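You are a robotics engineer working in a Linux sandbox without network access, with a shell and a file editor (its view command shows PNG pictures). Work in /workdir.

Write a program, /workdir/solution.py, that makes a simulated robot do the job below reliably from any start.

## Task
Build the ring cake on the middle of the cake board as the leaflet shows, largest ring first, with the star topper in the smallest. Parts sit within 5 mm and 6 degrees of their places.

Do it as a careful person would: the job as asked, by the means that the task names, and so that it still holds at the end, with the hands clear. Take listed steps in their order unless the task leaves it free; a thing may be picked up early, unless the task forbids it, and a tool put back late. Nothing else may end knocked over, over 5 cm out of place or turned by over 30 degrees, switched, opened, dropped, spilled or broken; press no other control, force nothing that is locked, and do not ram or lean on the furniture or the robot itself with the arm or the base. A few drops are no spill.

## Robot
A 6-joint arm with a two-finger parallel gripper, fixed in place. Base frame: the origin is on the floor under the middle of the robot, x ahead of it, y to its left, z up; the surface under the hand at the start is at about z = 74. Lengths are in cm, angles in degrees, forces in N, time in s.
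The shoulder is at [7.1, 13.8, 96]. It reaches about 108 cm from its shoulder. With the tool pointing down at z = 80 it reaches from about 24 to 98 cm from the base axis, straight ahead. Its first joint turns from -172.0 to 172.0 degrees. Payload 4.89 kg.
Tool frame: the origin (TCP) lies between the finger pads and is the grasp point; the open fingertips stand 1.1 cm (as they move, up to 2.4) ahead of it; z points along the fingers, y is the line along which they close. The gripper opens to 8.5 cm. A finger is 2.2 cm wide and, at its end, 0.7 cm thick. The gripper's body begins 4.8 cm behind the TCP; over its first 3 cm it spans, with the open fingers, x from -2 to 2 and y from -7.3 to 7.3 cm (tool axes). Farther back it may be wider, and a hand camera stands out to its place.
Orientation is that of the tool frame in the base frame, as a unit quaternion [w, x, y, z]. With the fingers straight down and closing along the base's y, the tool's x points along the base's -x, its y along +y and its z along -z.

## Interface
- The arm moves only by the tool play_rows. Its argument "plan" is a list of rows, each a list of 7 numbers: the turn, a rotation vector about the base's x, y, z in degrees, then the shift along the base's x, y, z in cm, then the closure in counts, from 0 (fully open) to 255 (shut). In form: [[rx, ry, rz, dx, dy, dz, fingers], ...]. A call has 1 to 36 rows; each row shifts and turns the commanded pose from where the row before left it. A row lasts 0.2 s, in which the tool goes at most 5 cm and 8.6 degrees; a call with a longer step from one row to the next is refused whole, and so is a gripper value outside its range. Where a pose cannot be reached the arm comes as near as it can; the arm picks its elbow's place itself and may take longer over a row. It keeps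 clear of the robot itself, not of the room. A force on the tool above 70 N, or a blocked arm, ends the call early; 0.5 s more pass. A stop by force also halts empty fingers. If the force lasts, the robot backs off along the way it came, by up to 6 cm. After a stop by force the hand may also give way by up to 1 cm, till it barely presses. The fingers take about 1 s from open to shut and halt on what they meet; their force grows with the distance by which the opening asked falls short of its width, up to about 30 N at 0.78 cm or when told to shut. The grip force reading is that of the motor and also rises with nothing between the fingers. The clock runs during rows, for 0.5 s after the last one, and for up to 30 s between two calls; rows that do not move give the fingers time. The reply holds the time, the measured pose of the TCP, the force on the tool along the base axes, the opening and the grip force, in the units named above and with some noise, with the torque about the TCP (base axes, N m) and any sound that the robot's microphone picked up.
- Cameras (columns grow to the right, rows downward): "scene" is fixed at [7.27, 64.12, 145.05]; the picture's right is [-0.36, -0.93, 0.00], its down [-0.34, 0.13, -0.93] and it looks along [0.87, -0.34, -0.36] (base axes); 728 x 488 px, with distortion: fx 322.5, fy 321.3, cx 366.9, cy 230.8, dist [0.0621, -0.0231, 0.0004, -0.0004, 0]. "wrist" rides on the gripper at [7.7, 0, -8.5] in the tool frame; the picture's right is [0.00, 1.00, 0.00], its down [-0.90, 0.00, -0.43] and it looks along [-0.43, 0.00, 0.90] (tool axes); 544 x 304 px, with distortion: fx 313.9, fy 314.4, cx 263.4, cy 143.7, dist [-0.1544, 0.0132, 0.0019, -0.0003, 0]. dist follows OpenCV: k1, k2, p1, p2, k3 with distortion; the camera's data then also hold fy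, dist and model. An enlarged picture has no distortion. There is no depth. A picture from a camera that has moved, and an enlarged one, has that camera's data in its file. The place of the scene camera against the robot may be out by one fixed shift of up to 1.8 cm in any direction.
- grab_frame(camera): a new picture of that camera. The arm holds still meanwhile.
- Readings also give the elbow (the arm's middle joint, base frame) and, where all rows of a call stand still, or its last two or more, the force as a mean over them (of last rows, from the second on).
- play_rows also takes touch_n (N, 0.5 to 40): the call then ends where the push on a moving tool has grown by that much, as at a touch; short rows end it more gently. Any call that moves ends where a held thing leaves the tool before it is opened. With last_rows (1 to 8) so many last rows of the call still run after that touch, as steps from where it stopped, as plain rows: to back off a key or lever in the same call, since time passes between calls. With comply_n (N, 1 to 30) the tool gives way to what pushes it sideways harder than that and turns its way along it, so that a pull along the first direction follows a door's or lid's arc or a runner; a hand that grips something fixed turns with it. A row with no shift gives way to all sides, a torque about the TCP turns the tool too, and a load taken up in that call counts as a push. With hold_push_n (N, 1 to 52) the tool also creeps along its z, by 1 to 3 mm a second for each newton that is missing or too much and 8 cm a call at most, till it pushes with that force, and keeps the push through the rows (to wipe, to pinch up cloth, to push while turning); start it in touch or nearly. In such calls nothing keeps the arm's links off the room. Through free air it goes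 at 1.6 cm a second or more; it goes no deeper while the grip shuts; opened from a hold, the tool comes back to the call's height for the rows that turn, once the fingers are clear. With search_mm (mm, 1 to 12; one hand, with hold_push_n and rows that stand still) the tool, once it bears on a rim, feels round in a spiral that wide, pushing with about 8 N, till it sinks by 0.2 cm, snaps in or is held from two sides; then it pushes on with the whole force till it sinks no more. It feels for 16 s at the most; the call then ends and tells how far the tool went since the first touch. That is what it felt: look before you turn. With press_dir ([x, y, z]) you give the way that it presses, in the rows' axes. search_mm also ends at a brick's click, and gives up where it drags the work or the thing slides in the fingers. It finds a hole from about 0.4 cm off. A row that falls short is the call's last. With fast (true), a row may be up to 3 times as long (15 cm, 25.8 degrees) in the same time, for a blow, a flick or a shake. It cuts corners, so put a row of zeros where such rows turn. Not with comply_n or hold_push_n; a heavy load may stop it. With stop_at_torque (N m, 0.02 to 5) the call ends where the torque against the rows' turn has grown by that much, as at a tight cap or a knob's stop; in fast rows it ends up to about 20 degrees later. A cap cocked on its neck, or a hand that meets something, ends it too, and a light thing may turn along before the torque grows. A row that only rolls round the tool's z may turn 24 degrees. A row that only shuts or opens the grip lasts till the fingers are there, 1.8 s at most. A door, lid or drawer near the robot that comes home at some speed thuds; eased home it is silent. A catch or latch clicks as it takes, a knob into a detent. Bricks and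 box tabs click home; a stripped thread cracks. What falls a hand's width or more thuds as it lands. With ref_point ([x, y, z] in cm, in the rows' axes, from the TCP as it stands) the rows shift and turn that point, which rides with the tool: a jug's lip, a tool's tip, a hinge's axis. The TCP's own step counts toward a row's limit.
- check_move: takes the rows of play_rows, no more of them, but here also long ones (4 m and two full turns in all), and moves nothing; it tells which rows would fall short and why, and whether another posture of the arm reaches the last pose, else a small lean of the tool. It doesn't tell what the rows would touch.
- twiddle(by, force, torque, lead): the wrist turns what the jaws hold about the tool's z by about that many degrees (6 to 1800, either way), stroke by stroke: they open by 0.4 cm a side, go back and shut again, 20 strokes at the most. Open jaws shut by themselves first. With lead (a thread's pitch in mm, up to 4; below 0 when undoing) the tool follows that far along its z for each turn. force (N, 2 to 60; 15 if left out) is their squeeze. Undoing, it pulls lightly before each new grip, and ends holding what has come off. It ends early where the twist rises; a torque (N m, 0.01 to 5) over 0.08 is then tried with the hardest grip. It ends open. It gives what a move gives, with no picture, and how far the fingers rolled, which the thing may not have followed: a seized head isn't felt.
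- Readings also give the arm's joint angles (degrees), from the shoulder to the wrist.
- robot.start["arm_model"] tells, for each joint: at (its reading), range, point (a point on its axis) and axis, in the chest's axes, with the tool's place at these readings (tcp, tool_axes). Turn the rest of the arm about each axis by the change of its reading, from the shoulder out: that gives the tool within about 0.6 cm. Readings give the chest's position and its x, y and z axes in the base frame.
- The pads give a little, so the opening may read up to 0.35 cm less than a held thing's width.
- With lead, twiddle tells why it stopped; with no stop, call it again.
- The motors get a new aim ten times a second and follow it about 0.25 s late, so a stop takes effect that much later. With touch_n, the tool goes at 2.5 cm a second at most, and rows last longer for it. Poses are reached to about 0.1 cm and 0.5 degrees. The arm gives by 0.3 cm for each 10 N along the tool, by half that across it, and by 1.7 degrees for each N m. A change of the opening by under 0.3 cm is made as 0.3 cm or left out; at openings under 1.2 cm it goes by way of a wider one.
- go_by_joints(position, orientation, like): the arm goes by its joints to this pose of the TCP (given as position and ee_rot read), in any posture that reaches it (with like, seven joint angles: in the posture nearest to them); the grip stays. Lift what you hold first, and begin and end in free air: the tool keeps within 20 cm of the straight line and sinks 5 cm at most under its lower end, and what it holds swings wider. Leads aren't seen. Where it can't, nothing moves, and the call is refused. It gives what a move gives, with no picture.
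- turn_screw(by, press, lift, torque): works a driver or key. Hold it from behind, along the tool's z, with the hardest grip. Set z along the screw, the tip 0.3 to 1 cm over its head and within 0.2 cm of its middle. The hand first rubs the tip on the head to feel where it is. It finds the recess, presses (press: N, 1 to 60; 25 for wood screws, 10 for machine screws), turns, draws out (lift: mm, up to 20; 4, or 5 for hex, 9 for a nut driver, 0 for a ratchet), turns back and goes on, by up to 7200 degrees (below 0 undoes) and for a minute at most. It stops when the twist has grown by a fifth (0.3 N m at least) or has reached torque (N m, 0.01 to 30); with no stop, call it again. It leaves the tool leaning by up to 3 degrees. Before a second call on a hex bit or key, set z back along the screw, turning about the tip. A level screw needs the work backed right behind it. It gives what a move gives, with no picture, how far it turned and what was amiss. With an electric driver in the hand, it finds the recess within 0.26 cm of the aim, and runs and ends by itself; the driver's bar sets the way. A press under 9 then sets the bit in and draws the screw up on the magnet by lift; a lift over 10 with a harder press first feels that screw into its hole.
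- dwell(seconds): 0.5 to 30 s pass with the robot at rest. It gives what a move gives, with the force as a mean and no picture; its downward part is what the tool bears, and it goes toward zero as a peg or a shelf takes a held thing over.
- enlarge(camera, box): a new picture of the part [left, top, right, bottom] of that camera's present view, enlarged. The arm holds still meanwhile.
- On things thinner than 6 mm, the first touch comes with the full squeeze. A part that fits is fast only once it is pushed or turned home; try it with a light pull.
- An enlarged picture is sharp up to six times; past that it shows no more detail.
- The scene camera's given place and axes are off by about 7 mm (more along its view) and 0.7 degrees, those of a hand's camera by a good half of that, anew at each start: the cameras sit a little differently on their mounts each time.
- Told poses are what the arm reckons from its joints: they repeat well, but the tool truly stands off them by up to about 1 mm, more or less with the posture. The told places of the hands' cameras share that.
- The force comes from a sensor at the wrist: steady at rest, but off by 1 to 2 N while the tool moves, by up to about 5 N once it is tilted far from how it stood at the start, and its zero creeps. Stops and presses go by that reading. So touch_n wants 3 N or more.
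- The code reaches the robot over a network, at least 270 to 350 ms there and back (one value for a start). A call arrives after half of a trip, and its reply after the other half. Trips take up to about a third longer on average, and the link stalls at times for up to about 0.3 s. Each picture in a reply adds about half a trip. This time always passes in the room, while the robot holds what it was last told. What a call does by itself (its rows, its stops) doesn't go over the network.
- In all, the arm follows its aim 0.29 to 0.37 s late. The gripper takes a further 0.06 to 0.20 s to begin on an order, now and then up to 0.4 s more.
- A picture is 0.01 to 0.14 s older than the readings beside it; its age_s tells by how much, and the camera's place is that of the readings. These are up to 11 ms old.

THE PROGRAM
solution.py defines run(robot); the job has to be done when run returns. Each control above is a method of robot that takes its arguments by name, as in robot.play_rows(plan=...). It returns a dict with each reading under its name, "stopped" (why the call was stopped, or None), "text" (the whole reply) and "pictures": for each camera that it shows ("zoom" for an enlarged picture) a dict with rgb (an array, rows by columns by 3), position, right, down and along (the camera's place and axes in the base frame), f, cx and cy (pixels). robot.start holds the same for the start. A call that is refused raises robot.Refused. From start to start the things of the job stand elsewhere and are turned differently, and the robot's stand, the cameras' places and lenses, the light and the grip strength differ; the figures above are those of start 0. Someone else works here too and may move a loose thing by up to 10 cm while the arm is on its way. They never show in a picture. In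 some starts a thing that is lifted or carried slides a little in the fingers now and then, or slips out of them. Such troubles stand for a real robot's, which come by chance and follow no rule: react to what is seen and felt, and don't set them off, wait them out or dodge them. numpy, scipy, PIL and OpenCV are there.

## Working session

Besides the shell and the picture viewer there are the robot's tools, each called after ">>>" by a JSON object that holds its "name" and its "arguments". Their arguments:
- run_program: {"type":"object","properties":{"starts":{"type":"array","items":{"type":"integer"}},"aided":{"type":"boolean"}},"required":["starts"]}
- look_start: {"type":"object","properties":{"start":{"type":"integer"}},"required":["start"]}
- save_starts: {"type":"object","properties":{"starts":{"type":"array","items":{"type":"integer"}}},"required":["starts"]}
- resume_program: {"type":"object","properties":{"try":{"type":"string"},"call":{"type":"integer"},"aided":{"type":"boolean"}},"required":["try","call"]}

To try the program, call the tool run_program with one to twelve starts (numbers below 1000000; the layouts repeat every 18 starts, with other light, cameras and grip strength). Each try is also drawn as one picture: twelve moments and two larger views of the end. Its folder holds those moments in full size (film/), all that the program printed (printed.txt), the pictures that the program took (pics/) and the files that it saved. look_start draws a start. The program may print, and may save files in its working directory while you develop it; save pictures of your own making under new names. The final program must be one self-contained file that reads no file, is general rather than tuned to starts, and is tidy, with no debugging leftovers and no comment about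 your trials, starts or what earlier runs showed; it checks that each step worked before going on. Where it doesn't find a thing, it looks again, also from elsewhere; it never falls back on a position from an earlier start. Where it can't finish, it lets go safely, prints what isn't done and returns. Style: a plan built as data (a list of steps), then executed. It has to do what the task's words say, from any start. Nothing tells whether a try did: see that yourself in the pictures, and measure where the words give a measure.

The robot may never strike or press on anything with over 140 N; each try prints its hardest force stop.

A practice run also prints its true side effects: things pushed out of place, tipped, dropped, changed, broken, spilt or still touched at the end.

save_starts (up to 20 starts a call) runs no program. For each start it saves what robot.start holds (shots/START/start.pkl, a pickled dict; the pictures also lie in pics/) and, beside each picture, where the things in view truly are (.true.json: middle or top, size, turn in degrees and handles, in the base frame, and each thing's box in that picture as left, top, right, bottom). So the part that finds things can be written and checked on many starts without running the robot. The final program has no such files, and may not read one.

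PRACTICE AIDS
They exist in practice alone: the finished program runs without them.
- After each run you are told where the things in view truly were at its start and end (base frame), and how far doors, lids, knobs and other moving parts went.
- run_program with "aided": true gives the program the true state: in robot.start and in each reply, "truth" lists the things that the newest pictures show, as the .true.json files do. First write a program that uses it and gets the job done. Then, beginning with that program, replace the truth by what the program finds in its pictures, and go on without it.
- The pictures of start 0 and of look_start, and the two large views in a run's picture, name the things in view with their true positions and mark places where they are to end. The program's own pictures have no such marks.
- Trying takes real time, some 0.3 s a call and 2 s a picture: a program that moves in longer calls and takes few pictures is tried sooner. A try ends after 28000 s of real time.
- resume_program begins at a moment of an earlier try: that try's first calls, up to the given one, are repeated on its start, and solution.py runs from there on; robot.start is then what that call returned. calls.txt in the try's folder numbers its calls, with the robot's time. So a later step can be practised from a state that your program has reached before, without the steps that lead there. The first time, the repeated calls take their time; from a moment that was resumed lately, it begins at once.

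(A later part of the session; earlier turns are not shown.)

```bash
cd /workdir; cat src/b_vision.py
```

```text
# ---------------------------------------------------------------- pictures

def disc(radius):
    return cv2.getStructuringElement(cv2.MORPH_ELLIPSE, (2 * int(radius + 0.5) + 1,) * 2)


def sample(image, pixels, order=1):
    return map_coordinates(np.asarray(image, np.float32), [pixels[..., 1], pixels[..., 0]], order=order)


class View:
    """A picture with its camera; colours are log ratios against the board's white."""

    def __init__(self, picture, tool=None, opening=0.0, mount=np.zeros(6), white=(1.0, 1.0, 0.91)):
        self.told_axes = np.array([picture[name] for name in ("right", "down", "along")], float).T
        self.told_origin = np.array(picture["position"], float)
        self.matrix = np.array([[picture["f"], 0, picture["cx"]], [0, picture.get("fy", picture["f"]), picture["cy"]], [0, 0, 1.0]])
        self.dist = np.array(picture.get("dist", np.zeros(5)), float)
        self.colour = cv2.GaussianBlur(np.asarray(picture["rgb"], np.float32), (0, 0), 0.7) + 4
        self.tool = tool or Pose()
        self.set_mount(mount)
        self.set_white(white)
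        self.clear = np.ones(self.colour.shape[:2], np.uint8)
        if tool:
            for box in finger_boxes(opening):
                corners = self.pixels(tool.apply(list(itertools.product(*box))))
                cv2.fillConvexPoly(self.clear, cv2.convexHull(corners.astype(np.int32)), 0)
            self.clear = cv2.erode(self.clear, disc(self.matrix[0, 0] / 90))

    def set_mount(self, mount):
        """Corrects the camera's told place by a shift and a turn in the tool's axes."""
        self.origin = self.told_origin + self.tool.turn.apply(mount[:3])
        self.axes = Rotation.from_rotvec(self.tool.turn.apply(mount[3:6]), degrees=True).as_matrix() @ self.told_axes

    def set_white(self, white):
        red, self.light, blue = np.moveaxis(np.log(self.colour / np.float32(white)), 2, 0)
        self.warm, self.yellow = red - self.light, self.light - blue

    def dough(self, near):
        """Positive on almond dough, with the lines of icing closed over."""
        score = np.minimum(1.5 * (self.warm - 0.06), self.yellow - 0.3)
        return cv2.morphologyEx(score, cv2.MORPH_CLOSE, disc(0.14 * self.scale(near) + 0.5))

    def table(self):
        return np.minimum(-0.11 - self.warm, 0.35 - abs(self.yellow - 0.1))

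    def gold(self):
        return np.minimum(0.5 * (self.yellow - 0.6), 0.3 * self.yellow - self.warm + 0.03)

    def chocolate(self):
        return np.minimum.reduce([0.42 - abs(self.warm - 0.33), 0.6 - self.yellow, 0.5 * (-0.95 - self.light)])

    def pixels(self, points):
        local = (points - self.origin) @ self.axes
        x, y = np.moveaxis(local[..., :2] / np.maximum(local[..., 2:], 0.1), -1, 0)
        k1, k2, p1, p2, k3 = self.dist
        r = np.minimum(x * x + y * y, 2.2)
        gain = 1 + r * (k1 + r * (k2 + r * k3))
        u = x * gain + 2 * p1 * x * y + p2 * (r + 2 * x * x)
        v = y * gain + p1 * (r + 2 * y * y) + 2 * p2 * x * y
        return np.stack([u, v], -1) * np.diag(self.matrix)[:2] + self.matrix[:2, 2]

    def rays(self, pixels):
        """Unit rays through the pixels, in the camera's axes."""
        if not len(pixels):
            return np.zeros((0, 3))
        stop = (cv2.TERM_CRITERIA_COUNT, 20, 0)
        flat = cv2.undistortPointsIter(np.asarray(pixels, float).reshape(-1, 1, 2), self.matrix, self.dist, None, None, stop)[:, 0]
        return unit(np.c_[flat, np.ones(len(flat))])

    def scale(self, point):
        """Pixels to the cm at that point."""
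        return self.matrix[0, 0] / max((point - self.origin) @ self.axes[:, 2], 5.0)

    def outline(self, score):
        """Subpixel points where score falls through zero, with their outward normals."""
        height, width = score.shape
        found = []
        for dy, dx in ((0, 1), (1, 0)):
            a, b = score[:height - dy, :width - dx], score[dy:, dx:]
            v, u = np.nonzero((a > 0) != (b > 0))
            part = a[v, u] / (a[v, u] - b[v, u])
            found.append(np.c_[u + part * dx, v + part * dy])
        points = np.vstack(found)
        points = points[((points > 3) & (points < (width - 4, height - 4))).all(1) & (sample(self.clear, points, 0) > 0)]
        slopes = np.gradient(cv2.GaussianBlur(np.tanh(score * 8), (0, 0), 1.2))[::-1]
        return points, -unit(np.stack([sample(slope, points) for slope in slopes], 1) + 1e-9)

    def covered(self, clouds, margin):
        """The pixels that these things take up."""
        mask = np.zeros_like(self.clear)
        for cloud in clouds:
            pixels = np.round(self.pixels(cloud)).astype(int)
            u, v = pixels[((pixels >= 0) & (pixels < mask.shape[::-1])).all(1)].T
            marks = np.zeros_like(mask)
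            marks[v, u] = 1
            mask |= cv2.dilate(marks, disc(margin * self.scale(cloud.mean(0))))
        return mask > 0


class Chart:
    """A square of the table top, cut into cells."""

    def __init__(self, middle, half, pitch=0.25):
        steps = np.arange(-half, half, pitch)
        self.xy = np.stack(np.meshgrid(steps, steps, indexing="ij"), -1) + middle[:2]
        self.pitch = pitch

    def cells(self, points):
        index = np.round((points[..., :2] - self.xy[0, 0]) / self.pitch).astype(int)
        return tuple(np.moveaxis(np.clip(index, 0, len(self.xy) - 1), -1, 0))

    def mosaic(self, views, images, z):
        """The mean of the images over each cell at height z, and the number of views that show it."""
        points = np.dstack([self.xy, np.full(self.xy.shape[:2], z)])
        total = count = 0
        for view, image in zip(views, images):
            pixels = view.pixels(points)
            seen = sample(view.clear, pixels, 0)
            total, count = total + seen * sample(image, pixels), count + seen
        return total / np.maximum(count, 1), count

    def band(self, image, inner, outer):
        """The mean of the image between two radii round each cell."""
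        steps = np.arange(-np.ceil(outer / self.pitch), np.ceil(outer / self.pitch) + 1) * self.pitch
        radii = np.hypot(steps, steps[:, None])
        kernel = ((radii >= inner) & (radii <= outer)).astype(np.float32)
        return cv2.filter2D(image.astype(np.float32), -1, kernel / kernel.sum(), borderType=cv2.BORDER_CONSTANT)

    def peak(self, score, z):
        cell = np.unravel_index(score.argmax(), score.shape)
        return np.r_[self.xy[cell], z], score[cell]


def softened(gaps, scale):
    return np.sign(gaps) * scale * np.sqrt(np.log1p((gaps / scale) ** 2))


# ---------------------------------------------------------------- finding the board

def spot_board(views, chart, z, taken=0.0):
    """Finds a white disc on green, leaving out the middle that the cake has taken; None if there is none."""
    light, count = chart.mosaic(views, [np.log(view.colour[..., 2]) for view in views], z)
    warm = np.clip(chart.mosaic(views, [view.warm for view in views], z)[0], -0.4, 0.1)
    seen, top, around = count > 0, (taken, 7.7), (9.0, 10.5)

    def mean(image, radii):
        return chart.band(image * seen, *radii) / np.maximum(chart.band(seen, *radii), 0.01)

    spread = np.sqrt(abs(mean(light ** 2, top) - mean(light, top) ** 2))
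    score = np.minimum(mean(light, top) - mean(light, around), 8 * (mean(warm, top) - mean(warm, around))) - 1.5 * spread
    middle, best = chart.peak(score * (chart.band(seen, *top) > 0.4) * (chart.band(seen, *around) > 0.3), z)
    return middle if best > 0.2 else None


def board_edge(view, middle, gate):
    """Rays along the edge where the board's white top meets its red rim."""
    pitch = 0.02
    radii = BOARD_RADIUS + np.arange(-gate - 0.6, gate + 0.6, pitch)
    spokes = view.pixels(middle + circle(120)[:, None] * radii[:, None])
    span = int(np.clip(3.2 / view.scale(middle) / pitch, 8, len(radii) - 4))
    profiles = (sample(image, spokes) for image in (view.colour[..., 1], view.warm, view.yellow, view.clear))
    found = []
    for pixels, green, warm, yellow, clear in zip(spokes, *profiles):
        white = (abs(warm) < 0.1) & (abs(yellow) < 0.15) & (clear > 0.99)
        rim = (yellow < 0.25) & (clear > 0.99)
        drop = (green[:-span] - green[span:]) / (green[:-span] + 6) * white[:-span] * rim[span:]
        start = drop.argmax()
        if drop[start] > 0.25:
            fall = np.maximum(-np.diff(green[start:start + span + 1]), 0) ** 2
            found.append(np.average((pixels[start:start + span] + pixels[start + 1:start + span + 1]) / 2, 0, fall))
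    return view.rays(found)


def board_gaps(view, rays, middle):
    rays = rays @ view.axes.T
    hits = view.origin + rays * ((middle[2] - view.origin[2]) / rays[:, 2:])
    return np.linalg.norm(hits - middle, axis=1) - BOARD_RADIUS


def fit_board(views, guess, gate=2.0):
    """The middle of the board's top and each view's rays along its edge; the middle is None if it isn't there."""
    middle = np.array(guess, float)
    for reach in (gate, 0.6):
        edges = [board_edge(view, middle, reach) for view in views]
        if sum(map(len, edges)) < 25:
            return None, edges
        fit = least_squares(lambda xy: np.concatenate([board_gaps(view, rays, np.r_[xy, guess[2]]) for view, rays in zip(views, edges)]),
                            middle[:2], loss="cauchy", f_scale=reach / 8)
        middle[:2] = fit.x
    return middle if (abs(fit.fun) < 0.3).sum() >= 25 else None, edges


def fit_mount(views, board):
    """How the wrist camera sits on its mount, from the board's edge in several views; None if they disagree."""
    edges = [fit_board([view], board)[1][0] for view in views]

    def residuals(q):
        for view in views:
            view.set_mount(q)
        gaps = [board_gaps(view, rays, np.r_[q[6:8], board[2]]) - q[8] / view.scale(board) for view, rays in zip(views, edges)]
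        return np.concatenate(gaps + [0.03 * q[:6]])

    fit = least_squares(residuals, np.r_[np.zeros(6), board[:2], 0], loss="soft_l1", f_scale=0.03)
    agree = np.percentile(abs(fit.fun), 85) < 0.1 and sum(len(rays) > 40 for rays in edges) >= 4
    return fit.x[:6] if agree else None


# ---------------------------------------------------------------- finding the rings

STATIONS = circle(60)


def ring_gaps(origin, rays, ring, size):
    """How far each ray passes outside a ring's dough, and at which of its stations."""
    frame, radius = ring.turn.as_matrix(), RING_RADII[size]
    start, rays = (origin - ring.at) @ frame, rays @ frame
    core = radius * STATIONS - start
    square = (core ** 2).sum(1) - (rays @ core.T) ** 2
    station = square.argmin(1)
    a, b, c = (square[np.arange(len(rays)), (station + step) % len(STATIONS)] for step in (-1, 0, 1))
    angle = (station + (a - c) / (2 * (a + c - 2 * b) + 1e-12)) * 2 * np.pi / len(STATIONS)
    spoke = np.c_[np.cos(angle), np.sin(angle), 0 * angle]
    core = radius * spoke - start
    miss = rays * (rays * core).sum(1, keepdims=True) - core
    miss = np.c_[(miss * spoke).sum(1), miss[:, 2]]
    length = np.linalg.norm(miss, axis=1) + 1e-9
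    return length - (miss @ RING_SECTION.T).max(1) / length, station


def fit_ring(views, size, guess, play, gate=0.8, others=None, held=False):
    """Fits a ring to the dough's outline and tells how much of its round was seen.

    play is how far it may be off along its x, y, z and about its x, y; others are rings whose outlines don't count.
    A held ring is squashed a little along the line on which the fingers close.
    """
    edges = []
    for view in views:
        points, normals = view.outline(view.dough(guess.at))
        rays, outside = (view.rays(points + step * view.scale(guess.at) * normals) @ view.axes.T for step in (0, 0.1))
        keep = np.linalg.norm(np.cross(rays, guess.at - view.origin), axis=1) < RING_RADII[size] + 1.5 + gate
        for other_size, other in (others or {}).items():
            keep[keep] = abs(ring_gaps(view.origin, rays[keep], other, other_size)[0]) > 0.12
        stride = 1 + keep.sum() * len(views) // 1000
        edges.append((view, rays[keep][::stride], outside[keep][::stride]))

    def gaps(q, view, rays):
        across = view.tool.turn.apply([0, 1, 0])
        unsquash = np.eye(3) + held * (0.04 + q[6]) * np.outer(across, across)
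        origin = view.tool.at + unsquash @ (view.origin - view.tool.at)
        lengths, stations = ring_gaps(origin, unit(rays @ unsquash), guess.nudged(np.r_[q[:5], 0]), size)
        return lengths - q[5], stations

    q, spread = np.zeros(7), np.r_[play, 0.05, 0.02]
    for reach in (gate, gate / 2, 0.25, 0.15):
        chosen = []
        for view, rays, outside in edges:
            gap = gaps(q, view, rays)[0]
            chosen.append((view, rays[(abs(gap) < reach) & (gaps(q, view, outside)[0] - gap > 0.06)]))
        count = sum(len(rays) for _, rays in chosen)
        if count < 25:
            return guess, 0.0
        q = least_squares(lambda q: np.r_[softened(np.concatenate([gaps(q, *edge)[0] for edge in chosen]), reach / 3) * 137 / count ** 0.5, q / spread],
                          q, x_scale=[1, 1, 1, 10, 10, 1, 0.2], max_nfev=12, ftol=1e-3).x
    arcs = {arc for edge in chosen for gap, stations in [gaps(q, *edge)] for arc in stations[abs(gap) < 0.1] // 2}
    return guess.nudged(np.r_[q[:5], 0]), 2 * len(arcs) / len(STATIONS)


def spot_rings(views, chart, z, sizes):
    """Finds the rings of these sizes that lie flat, with their middles at height z."""
    dough = chart.mosaic(views, [view.dough(np.r_[chart.xy.mean((0, 1)), z]) > 0 for view in views], z)[0]
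    bare = chart.mosaic(views, [view.warm < 0.06 for view in views], z)[0]
    scores = {}
    for size in sizes:
        radius = RING_RADII[size]
        hole, around = chart.band(bare, radius - 1.8, radius - 1.2), chart.band(bare, radius + 1.3, radius + 1.8)
        scores[size] = chart.band(dough, radius - 0.6, radius + 0.7) + 0.5 * (hole + around) - 1
    found = {}
    while scores:
        size = max(scores, key=lambda size: scores[size].max())
        middle, score = chart.peak(scores.pop(size), z)
        if score > 0.5:
            found[size] = Pose(middle)
            for other in scores.values():
                other[np.linalg.norm(chart.xy - middle[:2], axis=2) < RING_RADII[size]] = 0
    return found


# ---------------------------------------------------------------- finding the topper

def spot_topper(views, chart, table):
    """Finds a gold star over a chocolate body; None if there is none."""
    body = chart.mosaic(views, [view.chocolate() > 0.12 for view in views], table + BODY_HEIGHT)[0]
    star = chart.mosaic(views, [cv2.dilate(view.gold(), disc(2)) > 0 for view in views], table + STAR_HEIGHT)[0]
    foot, score = chart.peak(chart.band(body, 0, 1.2) * chart.band(star, 0, 0.4), table)
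    return Pose(foot) if score > 0.25 else None


def fit_topper(views, guess, play, gate=0.8):
    """Fits the topper to the outlines of its body and its star.

    Tells how much of the body's round was seen and what share of the gold's outline the star explains.
    """
    directions = circle(32)[:, :2].T
    edges = []
    for view in views:
        for score, parts in ((view.chocolate(), BODY_PARTS), (view.gold(), STAR_PARTS)):
            middle = guess.apply(parts[0].mean(0))
            scale = view.scale(middle)
            points, normals = view.outline(cv2.morphologyEx(score, cv2.MORPH_OPEN, disc(0.05 * scale)))
            keep = np.linalg.norm(points - view.pixels(middle), axis=1) < (2.8 + gate) * scale
            if parts is BODY_PARTS:
                keep &= sample(cv2.dilate(view.gold(), disc(0.15 * scale)), points) < 0
            keep = np.flatnonzero(keep)[::1 + keep.sum() // 300]
            edges.append((view, parts, scale, points[keep] @ directions, normals[keep] @ directions))

    def placed(q):
        return guess * Pose(4 * UP).nudged(q) * Pose(-4 * UP)

    def gaps(pose, view, parts, scale, reaches, facings):
        """How far each point lies outside the pieces, and which way the nearest side faces."""
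        support = (view.pixels(pose.apply(parts.reshape(-1, 3))) @ directions).reshape(*parts.shape[:2], -1).max(1)
        beyond = (reaches[:, None] - support) / scale
        beyond = beyond[np.arange(len(beyond)), beyond.max(2).argmin(1)]
        return beyond.max(1), beyond.argmax(1)

    def matched(pose, edge, reach):
        gap, side = gaps(pose, *edge)
        good = (abs(gap) < reach) & (edge[4][np.arange(len(side)), side] > (0.85 if edge[1] is BODY_PARTS else 0))
        return (*edge[:3], edge[3][good], edge[4][good])

    def residuals(q):
        pose = placed(q)
        lengths = np.concatenate([gaps(pose, *edge)[0] for edge in chosen])
        return np.r_[softened(lengths, reach / 3) * 100 / len(lengths) ** 0.5, q / play]

    q = np.zeros(6)
    for reach in (gate, gate / 2, 0.25, 0.15):
        chosen = [matched(placed(q), edge, reach) for edge in edges]
        if sum(len(edge[3]) for edge in chosen) < 25:
            return guess, 0.0, 0.0
        q = least_squares(residuals, q, x_scale=[1, 1, 1, 10, 10, 20], max_nfev=15, ftol=1e-3).x
    chosen = [matched(placed(q), edge, 0.12) for edge in edges]
    body = np.mean([len(set(gaps(placed(q), *edge)[1])) / 32 for edge in chosen[::2]])
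    star = sum(len(edge[3]) for edge in chosen[1::2]) / (25 + sum(len(edge[3]) for edge in edges[1::2]))
    return placed(q), body, star


# ---------------------------------------------------------------- the rest of the table

def table_front(views, chart, z, heading):
    """The direction straight across the table's front edge, near the given heading."""
    green, count = chart.mosaic(views, [view.table() > 0 for view in views], z)
    top = cv2.morphologyEx((green > 0.5).astype(np.uint8), cv2.MORPH_OPEN, disc(2))
    edge = chart.xy[(top > 0) & (cv2.dilate(((top == 0) & (count > 0)).astype(np.uint8), disc(1)) > 0)]

    def straightness(angle):
        across = edge @ about("z", angle).apply([1, 0, 0])[:2]
        return np.histogram(across, np.arange(across.min(), np.median(across), 0.5))[0].max(initial=0)

    return max(heading + np.arange(-35, 35, 0.5), key=straightness)


def clutter_heights(views, chart, z, known):
    """How high unknown things may stand on each cell: up to where some view sees bare table behind them."""
    free = [(cv2.erode(view.table(), disc(1)) > 0) | view.covered(known, 0.6) for view in views]
    green = chart.mosaic(views, [view.table() > 0 for view in views], z)[0] > 0.5
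    green = cv2.morphologyEx(green.astype(np.uint8), cv2.MORPH_OPEN, disc(2 / chart.pitch))
    cells = cv2.fillConvexPoly(np.zeros_like(green), cv2.convexHull(cv2.findNonZero(green)), 1) > 0
    heights = np.full(cells.shape, z, np.float32)
    levels = np.r_[0.5:8:0.75, 8:29:2]
    for level, above in zip(levels, levels[1:]):
        for view, mask in zip(views, free):
            points = np.c_[chart.xy[cells], np.full(cells.sum(), z + level)]
            cells[cells] = sample(mask * view.clear, view.pixels(points), 0) == 0
        heights[cells] = z + above
    return cv2.morphologyEx(heights, cv2.MORPH_OPEN, disc(0.5 / chart.pitch))
```

```bash
cd /workdir; cat src/d_job.py; cat dev/tail.py dev/build.sh
```

```text
# ---------------------------------------------------------------- the job

HOVER = 3.0
TIP_GAP = 0.17  # between the fingertips and what a ring rests on
TOPPER = "topper"

# Viewpoints: cm ahead of and left of the board's middle, cm above it, and the hand's turn.
MOUNT_VIEWS = ((-5, 0, 15, 0), (0, 0, 23, 80), (0, 0, 23, -80), (-18, -16, 30, 0), (-18, 16, 30, 0))
SURVEY_VIEWS = ((-22, 26, 31, 0), (-5, 26, 31, 0), (-5, 0, 31, 0), (-5, -26, 31, 0), (-22, -26, 31, 0), (-22, 0, 31, 0))
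SEARCH_BEARINGS = (0, -30, -60, -90, 30, 60, 90)


def thing_cloud(name):
    return TOPPER_CLOUD if name == TOPPER else ring_cloud(name)


def ring_holds(size):
    """Ways to hold a ring, as tool poses in its frame: by its wall, or across it if the jaws span it."""
    width = RING_WIDTHS[size]
    sides = (0,) if width > 3 else (-RING_RADII[size], RING_RADII[size])
    for yaw, side, lean in itertools.product(range(0, 360, 15), sides, (0, -10, 10, -20, 20)):
        height = TIP_GAP - RING_HEIGHT / 2 + 1.1 * abs(np.sin(np.radians(lean)))
        yield Pose(turn=about("z", yaw)) * Pose((0, side, height), DOWN * about("y", lean)).backed(fingertip_reach(width))


def topper_holds():
    """Ways to hold the topper by the faces of its star."""
    for yaw, lean in itertools.product((0, 180), (0, -15, 15, -30, 30)):
        yield Pose((STAR_HEIGHT - 1.1) * UP, about("z", yaw) * DOWN * about("y", lean)).backed(fingertip_reach(STAR_THICKNESS))


class Baker:
    """Keeps what is known of the table, and carries out the steps of the plan."""

    def __init__(self, robot):
        self.robot, self.arm = robot, Arm(robot)
        self.mount, self.white, self.stiffness = np.zeros(6), (1.0, 1.0, 0.91), None
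        self.board = self.heading = self.chart = self.clutter = None
        self.things = {}  # poses of the rings, by size, and of the topper
        self.built = 0  # rings that sit in their places
        self.held = None  # name and pose in the tool's frame
        self.taken_at = None
        self.failed_grasps = []

    # ------------------------------------------------------------ looking

    @property
    def table(self):
        return TABLE_GUESS if self.board is None else self.board[2] - BOARD_HEIGHT

    def seat(self, size):
        return self.board + (size + 0.5) * RING_HEIGHT * UP

    def look(self, near=None, half=4.0):
        """A picture from the wrist camera, enlarged round a point if one is given."""
        picture = self.robot.grab_frame(camera="wrist")["pictures"]["wrist"]
        view = View(picture, self.arm.pose, self.arm.opening, self.mount, self.white)
        if near is None:
            return view
        size = np.array(view.clear.shape[::-1])
        span = np.minimum(half * view.scale(near), size / 2)
        middle = np.clip(view.pixels(near), span, size - span)
        picture = self.robot.enlarge(camera="wrist", box=[int(edge) for edge in (*(middle - span), *(middle + span))])["pictures"]["zoom"]
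        return View(picture, self.arm.pose, self.arm.opening, self.mount, self.white)

    def tour(self, viewpoints):
        views = []
        for ahead, left, above, turn in viewpoints:
            self.travel(Pose(self.board, about("z", self.heading)) * Pose((ahead, left, above), about("z", turn) * DOWN), exact=False)
            views.append(self.look())
        return views

    def views_round(self, point, above, beyond, turns=(70, -70), zoom=None):
        """Pictures of a point from several sides, with the hand that far above and beyond it."""
        facing = bearing(point - self.arm.shoulder)
        views = []
        for turn in sorted(turns, reverse=bool(self.arm.swing(self.arm.pose) > 0)):
            self.travel(Pose(point, about("z", facing + turn)) * Pose((beyond, 0, above), DOWN), exact=False)
            views.append(self.look(point, zoom) if zoom else self.look())
        return views

    def locate_board(self, views, reach=14):
        """Brings the board's place up to date; tells whether it was seen."""
        taken = 6.8 if self.built or self.held or self.things else 0.0
        middle = fit_board(views, self.board)[0]
        if middle is None:
            rough = spot_board(views, Chart(self.board, reach + 11), self.board[2], taken)
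            middle = None if rough is None else fit_board(views, rough)[0]
        if middle is None:
            return False
        if np.linalg.norm(middle - self.board) > 0.4:
            for size in range(self.built):
                self.things[size] = self.things[size].shifted(middle - self.board)
        self.board = middle
        return True

    def measure_ring(self, size, views, guess, gate=0.8):
        """The ring's pose, level on the table, the board or the cake unless it is seen to lean; None if it isn't there."""
        others = {name: pose for name, pose in self.things.items() if name not in (size, TOPPER)}
        fits = []
        rest = min((self.table + RING_HEIGHT / 2, self.seat(self.built)[2]), key=lambda z: abs(z - guess.at[2]))
        for start, play, bonus in ((Pose((*guess.at[:2], rest)), (1, 1, 0.03, 0.3, 0.3), 0.12), (guess, (1, 1, 0.7, 10, 10), 0)):
            ring, seen = fit_ring(views, size, start, play, gate, others)
            fits.append((seen + bonus, seen, ring))
        _, seen, ring = max(fits, key=lambda fit: fit[0])
        return ring if seen >= 0.5 else None

    def measure_topper(self, guess, play):
        views = self.views_round(guess.apply(4 * UP), 10, 0, (40, -40), zoom=4.5)
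        topper, body, star = max((fit_topper(views, guess * Pose(turn=about("z", yaw)), play, 1.2) for yaw in range(0, 180, 45)),
                                 key=lambda fit: fit[1] + fit[2])
        if body < 0.4 or star < 0.5:
            self.things.pop(TOPPER, None)
            raise Mishap("the topper is not where it was")
        self.things[TOPPER] = topper
        return topper

    # ------------------------------------------------------------ moving about

    def ground(self, margins, without=None):
        """Heights of all that stands on the table, widened by each of the margins."""
        heights = self.clutter.copy()
        clouds = [pose.apply(thing_cloud(name)) for name, pose in self.things.items() if name != without]
        points = np.vstack(clouds + [self.board + BOARD_CLOUD])
        np.maximum.at(heights, self.chart.cells(points), points[:, 2])
        return [cv2.dilate(heights, disc(margin / self.chart.pitch)) for margin in margins]

    def travel(self, goal, exact=True):
        """Goes over all that is in the way: low with a load, and high with an empty hand."""
        arm = self.arm
        goal = goal if exact else arm.within_reach(goal)
        path = arm.between(arm.pose, goal, 2.0 if self.held else 4.0)
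        cloud = hand_cloud(arm.opening)
        if self.held:
            cloud = np.vstack([cloud, self.held[1].apply(thing_cloud(self.held[0])[::3])])
            lowest = min(arm.pose.at[2], goal.at[2])
        else:
            far = np.linalg.norm((goal.at - arm.pose.at)[:2]) > 5
            lowest = max(arm.pose.at[2], goal.at[2], self.table + 12.5 * far)
        needed = np.full(len(path), lowest)
        if self.clutter is not None:
            ground, = self.ground([1.6])
            for index, pose in enumerate(path):
                points = pose.apply(cloud)
                height = pose.at[2] + (ground[self.chart.cells(points)] - points[:, 2]).max() + (1.8 if self.held and self.held[0] == TOPPER else 1.2)
                needed[max(index - 1, 0):index + 2] = np.maximum(needed[max(index - 1, 0):index + 2], height)
        heights = np.minimum(np.maximum.accumulate(needed), np.maximum.accumulate(needed[::-1])[::-1])
        path = [arm.within_reach(Pose((*pose.at[:2], z), pose.turn)) for pose, z in zip(path, heights)]
        if not exact and self.clutter is not None:
            points = goal.apply(cloud)
            goal = goal.shifted(max(0, (ground[self.chart.cells(points)] - points[:, 2]).max() + 1.2) * UP)
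        arm.follow(path + [arm.within_reach(goal)], 2.0 if self.held else 4.2)

    def choose(self, options, opening, without, extra=lambda tool: 0.0):
        """The tool pose that has the most room round it and suits the arm best."""
        cloud, grounds = hand_cloud(opening), self.ground((0.25, 0.5, 0.75, 1.0, 1.5), without)

        def cost(tool):
            swing, slack = abs(self.arm.swing(tool)), min(self.arm.slack(tool), self.arm.slack(tool.backed(HOVER)))
            if swing > 135 or slack < 0.8:
                return np.inf
            points = tool.apply(cloud)
            cells = self.chart.cells(points)
            room = sum((points[:, 2] > ground[cells] - 0.05).all() for ground in grounds)
            return (swing / 100) ** 2 + tool.tilt / 5 + max(0, 3 - slack) / 2 - room + extra(tool) if room else np.inf

        best = min(options, key=cost)
        if cost(best) == np.inf:
            raise Mishap("there is no room or reach for the hand")
        return best

    def choose_grasp(self, name, holds, opening):
        def tried(tool):
            return sum(2.0 for other in self.failed_grasps if tool.distance(other) < 2 and (tool.turn * other.turn.inv()).magnitude() < 0.5)

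        thing = self.things[name]
        return thing.inv() * self.choose([thing * hold for hold in holds], opening, name, tried)

    def choose_seating(self, seats):
        """The tool pose that puts the held thing into one of these seats."""
        name, in_hand = self.held
        yaw = self.arm.pose.yaw
        return self.choose([seat * in_hand.inv() for seat in seats], self.arm.opening + 1.0, name, lambda tool: abs(wrap(tool.yaw - yaw)) / 120)

    def reach_in(self, grasp):
        """Lowers the open fingers round a thing."""
        if self.arm.feel(grasp.at - self.arm.pose.at, 0.2) and self.arm.pose.distance(grasp) > 0.25:
            self.failed_grasps.append(grasp)
            raise Mishap("a finger touched something on its way down")

    def lift(self, name, in_hand, height):
        self.held, self.taken_at = (name, in_hand), self.arm.pose
        del self.things[name]
        self.arm.shift(height * UP, 0.6)
        self.check_hold()

    def check_hold(self):
        if not self.arm.holds():
            raise Mishap("it slipped out of the fingers")

    def centre_over(self, point):
        """Shifts the held thing's middle over the point; tells how high above it that is."""
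        for _ in range(2):
            miss = (point - (self.arm.pose * self.held[1]).at) * (1, 1, 0)
            if np.linalg.norm(miss) > 0.07:
                self.arm.shift(miss)
        self.check_hold()
        return (self.arm.pose * self.held[1]).at[2] - point[2]

    def lower(self, depth):
        """Lowers the held thing till it rests, expected at that depth; tells how much too early it did."""
        expected = self.arm.pose.at[2] - depth
        for _ in range(2):
            self.arm.feel((expected - 0.6 - self.arm.pose.at[2]) * UP, 0.1)
            if self.arm.pose.at[2] < expected + 0.35:
                break
        return self.arm.pose.at[2] - expected

    def release(self):
        name, in_hand = self.held
        self.things[name], self.held = self.arm.pose * in_hand, None
        self.arm.set_opening(min(self.arm.opening + (2.5 if name == TOPPER else 1.0), FULL_OPENING))
        self.arm.shift(-(5.0 if name == TOPPER else HOVER) * self.arm.pose.axis)
        self.arm.set_opening(FULL_OPENING if name == TOPPER else self.arm.asked)

    def let_go(self):
        """Puts back what is still held, and lifts the open hand clear."""
        if self.held and self.arm.holds():
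            self.travel(self.taken_at.shifted(2 * UP))
            self.lower(self.arm.pose.at[2] - self.taken_at.at[2])
            self.release()
        self.held = None
        if self.arm.squeeze > 1.2:
            self.arm.set_opening(min(self.arm.opening + 1.0, FULL_OPENING))
        self.arm.shift(-2.0 * self.arm.pose.axis)
        self.travel(Pose((*self.arm.pose.at[:2], self.board[2] + 31 if self.board is not None else TABLE_GUESS + 32), self.arm.pose.turn), exact=False)
        self.arm.set_opening(FULL_OPENING)

    # ------------------------------------------------------------ the steps

    def board_sightings(self):
        """Rough places of the board: from the scene camera, then from a sweep with the wrist camera."""
        z, shoulder = TABLE_GUESS + BOARD_HEIGHT, self.arm.shoulder
        chart = Chart(shoulder, 110, 0.5)
        yield spot_board([View(self.robot.start["pictures"]["scene"])], chart, z)
        for angle, radius in itertools.product(SEARCH_BEARINGS, (45, 68)):
            self.travel(Pose((*shoulder[:2], z), about("z", angle)) * Pose((radius, 0, 34), DOWN), exact=False)
            yield spot_board([self.look()], chart, z)
            yield spot_board([View(self.robot.grab_frame(camera="scene")["pictures"]["scene"])], chart, z)

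    def find_board(self):
        for rough in self.board_sightings():
            if rough is None:
                continue
            self.board, self.heading = rough, bearing(rough - self.arm.shoulder)
            view, = self.tour([(-6, 0, 31, 0)])
            middle = spot_board([view], Chart(rough, 25), rough[2])
            if middle is not None:
                around = view.pixels(middle + 10 * circle(90))
                around = around[sample(view.clear, around, 0) > 0]
                self.white = np.median([sample(plane, around) for plane in np.moveaxis(view.colour, 2, 0)], axis=1) * WHITE_OVER_TABLE
                view.set_white(self.white)
                self.board = middle
                if self.locate_board([view]):
                    return
        self.board = None
        raise Mishap("no cake board is to be seen")

    def calibrate(self):
        """Feels the board's height and the grip's strength, and works out how the wrist camera sits."""
        arm, tip = self.arm, fingertip_reach(0.0)
        if not self.locate_board(self.tour([(-4, 0, 20, 0)])):
            self.find_board()
        touched = self.board
        arm.set_opening(0.0)
        self.stiffness = 1.2 * np.clip(arm.squeeze, 12, 45)
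        self.travel(Pose(self.board + (tip + 2.5) * UP, arm.pose.turn))
        heights = []
        for depth in (5.0, 1.0):
            if not arm.feel(-depth * UP, depth / 30):
                raise Mishap("the board was not felt")
            heights.append(arm.pose.at[2] - tip)
            arm.shift(0.5 * UP)
        self.board = np.r_[self.board[:2], heights[-1] + 0.04]
        arm.shift(3 * UP)
        arm.set_opening(FULL_OPENING)
        views = self.tour(MOUNT_VIEWS)
        mount = fit_mount(views, self.board)
        if mount is None or not self.locate_board(views) or np.linalg.norm((self.board - touched)[:2]) > 4:
            raise Mishap("the board was not seen to stay in place")
        self.mount = mount

    def survey(self):
        """Finds the board, the loose rings, the topper and all that is in the way."""
        views = self.tour(SURVEY_VIEWS)
        if not self.locate_board(views, 25):
            raise Mishap("the cake board is not to be seen")
        self.chart = chart = Chart(self.board, 56)
        self.heading = table_front(views, chart, self.table, bearing(self.board - self.arm.shoulder))
        self.things = {size: self.things[size] for size in range(self.built)}
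        for size, guess in spot_rings(views, chart, self.table + RING_HEIGHT / 2, range(self.built, len(RING_RADII))).items():
            ring = self.measure_ring(size, views, guess)
            if ring:
                self.things[size] = ring
        topper = spot_topper(views, chart, self.table)
        if topper:
            self.things[TOPPER] = topper
        known = [pose.apply(thing_cloud(name)) for name, pose in self.things.items()]
        self.clutter = clutter_heights(views, chart, self.table, known + [self.board + BOARD_CLOUD])

    def inspect_ring(self, size, guess):
        """Measures a ring on the cake against the board."""
        self.arm.set_opening(FULL_OPENING)
        views = self.views_round(self.seat(size), 7.5, 3.5)
        self.locate_board(views)
        ring = self.measure_ring(size, views, guess)
        if ring is None:
            self.things.pop(size, None)
            raise Mishap("the ring is not to be seen")
        self.things[size] = ring

    def take_ring(self, size):
        arm, width = self.arm, RING_WIDTHS[size]
        opening = min(width + (1.3 if size == 4 else 1.7), FULL_OPENING)
        on_cake = np.linalg.norm(self.things[size].at - self.seat(size)) < 1.5
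        hold = self.choose_grasp(size, ring_holds(size), opening)
        arm.set_opening(opening)
        self.travel((self.things[size] * hold).backed(HOVER))
        for lowered in (False, True):
            if lowered:
                self.reach_in(self.things[size] * hold)
            if not on_cake:
                ring = self.measure_ring(size, [self.look()], self.things[size])
                if ring is None or ring.distance(self.things[size]) > (0.35 if lowered else 0.8):
                    raise Mishap("the ring is not where it was")
                self.things[size] = ring
        arm.pinch(width, RING_SQUEEZE[size], self.stiffness)
        in_hand = arm.pose.inv() * self.things[size]
        in_hand.at[1] = hold.inv().at[1]
        self.lift(size, in_hand, 1.0 if on_cake else 2.5)
        if not on_cake:
            others = {name: pose for name, pose in self.things.items() if name != TOPPER}
            ring, seen = fit_ring([self.look()], size, arm.pose * in_hand, (0.3, 0.3, 0.2, 3, 3), others=others, held=True)
            if seen >= 0.5:
                self.held = size, arm.pose.inv() * ring
        return on_cake

    def stack_ring(self, size):
        if size not in self.things:
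            self.inspect_ring(size, Pose(self.seat(size)))
        for tolerance in (0.22, 0.22, 0.27, 0.32, 0.4):
            ring = self.things[size]
            if np.linalg.norm(ring.at - self.seat(size)) < tolerance and ring.tilt < 3:
                self.built = size + 1
                return
            if not self.take_ring(size):
                for _ in range(3):
                    seat = self.seat(size)
                    self.travel(self.choose_seating([Pose(seat, about("z", yaw)) for yaw in range(0, 360, 15)]).shifted(1.3 * UP))
                    if not self.locate_board([self.look()]):
                        raise Mishap("the board is not where it was")
                    if np.linalg.norm(seat - self.seat(size)) < 1:
                        break
            self.lower(self.centre_over(self.seat(size)))
            self.release()
            self.inspect_ring(size, self.things[size])
        raise Mishap("the ring does not stay in its place")

    def measure_held_topper(self):
        guess = self.arm.pose * self.held[1]
        topper, body, _ = fit_topper([self.look(guess.apply(2.5 * UP), 3.2)], guess, (0.6, 0.1, 0.6, 0.7, 2.5, 0.7), 1.0)
        if body >= 0.4:
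            self.held = TOPPER, self.arm.pose.inv() * topper

    def take_topper(self):
        arm = self.arm
        hold = self.choose_grasp(TOPPER, topper_holds(), 3.5)
        grasp = self.things[TOPPER] * hold
        self.travel(grasp.backed(5.0))
        view = self.look(self.things[TOPPER].apply(3 * UP))
        topper, body, star = fit_topper([view], self.things[TOPPER], (0.5, 0.5, 0.03, 0.3, 0.3, 3))
        if body < 0.4 or star < 0.4 or topper.distance(self.things[TOPPER]) > 0.5:
            raise Mishap("the topper is not where it was")
        arm.set_opening(3.5)
        self.reach_in(grasp)
        arm.set_opening(2.0, 1.3, 0.0)
        self.check_hold()
        in_hand = arm.pose.inv() * self.things[TOPPER]
        self.lift(TOPPER, in_hand.shifted((0, -in_hand.apply(STAR_HEIGHT * UP)[1], 0)), 2.0)
        self.measure_held_topper()

    def set_topper(self):
        last = len(RING_RADII) - 1
        if TOPPER not in self.things:
            raise Mishap("the topper is not to be seen")
        self.arm.set_opening(FULL_OPENING)
        self.measure_topper(self.things[TOPPER], (1, 1, 0.03, 0.3, 0.3, 60))
        for tolerance in (0.3, 0.35, 0.4):
            self.take_topper()
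            seat = np.r_[self.things[last].at[:2], self.seat(last)[2] + RING_HEIGHT / 2 - PEG_LENGTH]
            seating = self.choose_seating([Pose(seat, about("z", self.heading + side)) for side in (-90, 90)])
            self.travel(seating.shifted((PEG_LENGTH + 1.8) * UP))
            for _ in range(4):
                self.measure_held_topper()
                if self.lower(self.centre_over(seat)) < 0.5:
                    break
                self.arm.shift(1.5 * UP)
            else:
                raise Mishap("the peg does not go into the ring")
            self.release()
            topper = self.measure_topper(self.things[TOPPER], (1, 1, 0.3, 5, 5, 60))
            if np.linalg.norm((topper.at - self.board)[:2]) < tolerance + 0.1 and abs(topper.at[2] - seat[2]) < 0.4 and topper.tilt < 4.5:
                return
        raise Mishap("the topper does not stand straight in the ring")

    def withdraw(self):
        self.travel(Pose(self.board, about("z", self.heading)) * Pose((-22, 0, 31), DOWN), exact=False)

    def look_afresh(self):
        self.let_go()
        if self.clutter is not None:
            self.survey()


PLAN = [
    ("find the cake board", Baker.find_board, ()),
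    ("feel the board and calibrate the camera", Baker.calibrate, ()),
    ("find the rings and the topper", Baker.survey, ()),
    *[(f"stack ring {size + 1}", Baker.stack_ring, (size,)) for size in range(len(RING_RADII))],
    ("set the star topper", Baker.set_topper, ()),
    ("take the hand away", Baker.withdraw, ()),
]
TRIES = 6


def attempt(baker, step, arguments):
    """Tries a step, looking afresh after each mishap; tells what stopped it, or None if it is done."""
    trouble = None
    for _ in range(TRIES):
        try:
            if trouble:
                baker.look_afresh()
            step(baker, *arguments)
            return None
        except (Mishap, baker.robot.Refused) as mishap:
            trouble = mishap
    return trouble


def run(robot):
    baker = Baker(robot)
    for index, (name, step, arguments) in enumerate(PLAN):
        trouble = attempt(baker, step, arguments)
        if trouble:
            with contextlib.suppress(Mishap, robot.Refused):
                baker.let_go()
            print(f"Could not {name}: {trouble}. Not done: {'; '.join(entry[0] for entry in PLAN[index:])}.")
            return
    print("The ring cake is built.")


# ======== development wrapper ========
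import pickle, time, traceback
np.set_printoptions(precision=2, suppress=True, linewidth=200)
Pose.__repr__ = lambda p: 'P(%s y%.0f t%.1f)' % (p.at, wrap(p.yaw), p.tilt)
View.__repr__ = lambda v: 'V'
_DS = [13.2, 11.9, 10.6, 9.3, 8.0, 6.7, 5.4]
class _Rec:
    def __init__(s, robot):
        s.r = robot; s.start = robot.start; s.Refused = robot.Refused; s.calls = []; s.truth = {}; s.clock = 0; s.lines = []; s.depth = 0; s.brief = []
    def __getattr__(s, name):
        def call(**k):
            r = getattr(s.r, name)(**k); s.calls.append((name, k, r)); s.clock = r.get('clock', s.clock)
            if r.get('stopped') and 'as much as' not in r['stopped'] or r.get('heard') or any('out of reach' in key for key in r): _log('!! %s %s %s' % (r.get('stopped'), r.get('heard'), [key for key in r if 'reach' in key]))
            for t in r.get('truth') or []:
                key = int(np.argmin([abs(d - max(t['size'])) for d in _DS])) if t['name'] == 'almond ring' else t['name']
                old = s.truth.get(key)
                if old is None or np.linalg.norm(np.subtract(old['centre'], t['centre'])) > 0.05 or old.get('tilt') != t.get('tilt'):
                    if old: _log('   truth %s %s yaw %s tilt %s' % (key, t['centre'], t.get('yaw'), t.get('tilt')))
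                s.truth[key] = t
            return r
        return call
_R = None
def _log(text):
    _R.lines.append('%3d %5.0f %s%s' % (len(_R.calls), _R.clock, '  ' * _R.depth, text))
def _trace(owner, name, before=False, extra=lambda a: ''):
    f = getattr(owner, name) if owner else globals()[name]
    def g(*a, **k):
        args = [x for x in a[bool(owner):] if isinstance(x, (int, float, str, Pose))]
        if before: _log('> %s %s' % (name, args))
        _R.depth += before
        try: r = f(*a, **k)
        except Mishap as e:
            if not hasattr(e, 'seen'): e.seen = 1; _log('MISHAP in %s: %s' % (name, e)); _R.brief.append('%s%s@%d:%s' % (name, args[:1] if args and not isinstance(args[0], Pose) else '', len(_R.calls), str(e)[:40]))
            raise
        finally: _R.depth -= before
        if not before or r is not None or extra(a): _log('%s %s -> %s %s' % (name, args, r, extra(a)))
        return r
    setattr(owner, name, g) if owner else globals().__setitem__(name, g)
for _n in 'find_board stack_ring set_topper take_ring take_topper inspect_ring let_go release measure_topper reach_in lift'.split(): _trace(Baker, _n, True)
_trace(Baker, 'calibrate', True, lambda a: '%s %s k=%s' % (a[0].board, a[0].mount, a[0].stiffness))
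_trace(Baker, 'survey', True, lambda a: '%s %.1f %s' % (a[0].board, a[0].heading, a[0].things))
_trace(Baker, 'locate_board', False, lambda a: a[0].board)
_trace(Baker, 'measure_held_topper', False, lambda a: a[0].held)
for _n in 'choose lower centre_over'.split(): _trace(Baker, _n)
_trace(Arm, 'pinch', False, lambda a: (a[0].opening, a[0].squeeze))
for _n in 'fit_ring fit_topper'.split(): _trace(None, _n)
_run = run
def run(robot):
    global _R
    _R = _Rec(robot); t0 = time.time()
    try: _run(_R)
    except Exception:
        _log(traceback.format_exc()); print(traceback.format_exc()[-700:])
    print('takes', sum('> take_' in l for l in _R.lines), _R.brief, '%.0fs' % (time.time() - t0))
    if getattr(robot, 'replay', False) is not True:
        open('log.txt', 'w').write('\n'.join(_R.lines) + '\n'); pickle.dump((robot.start, _R.calls), open('calls.pkl', 'wb'))
#!/bin/sh
cd /workdir
cat src/a_model.py src/b_vision.py src/c_arm.py src/d_job.py > dev/core.py
if [ "$1" = final ]; then cp dev/core.py solution.py; else cat dev/core.py dev/tail.py $1 > solution.py; fi
python -m py_compile solution.py && wc -l solution.py
```

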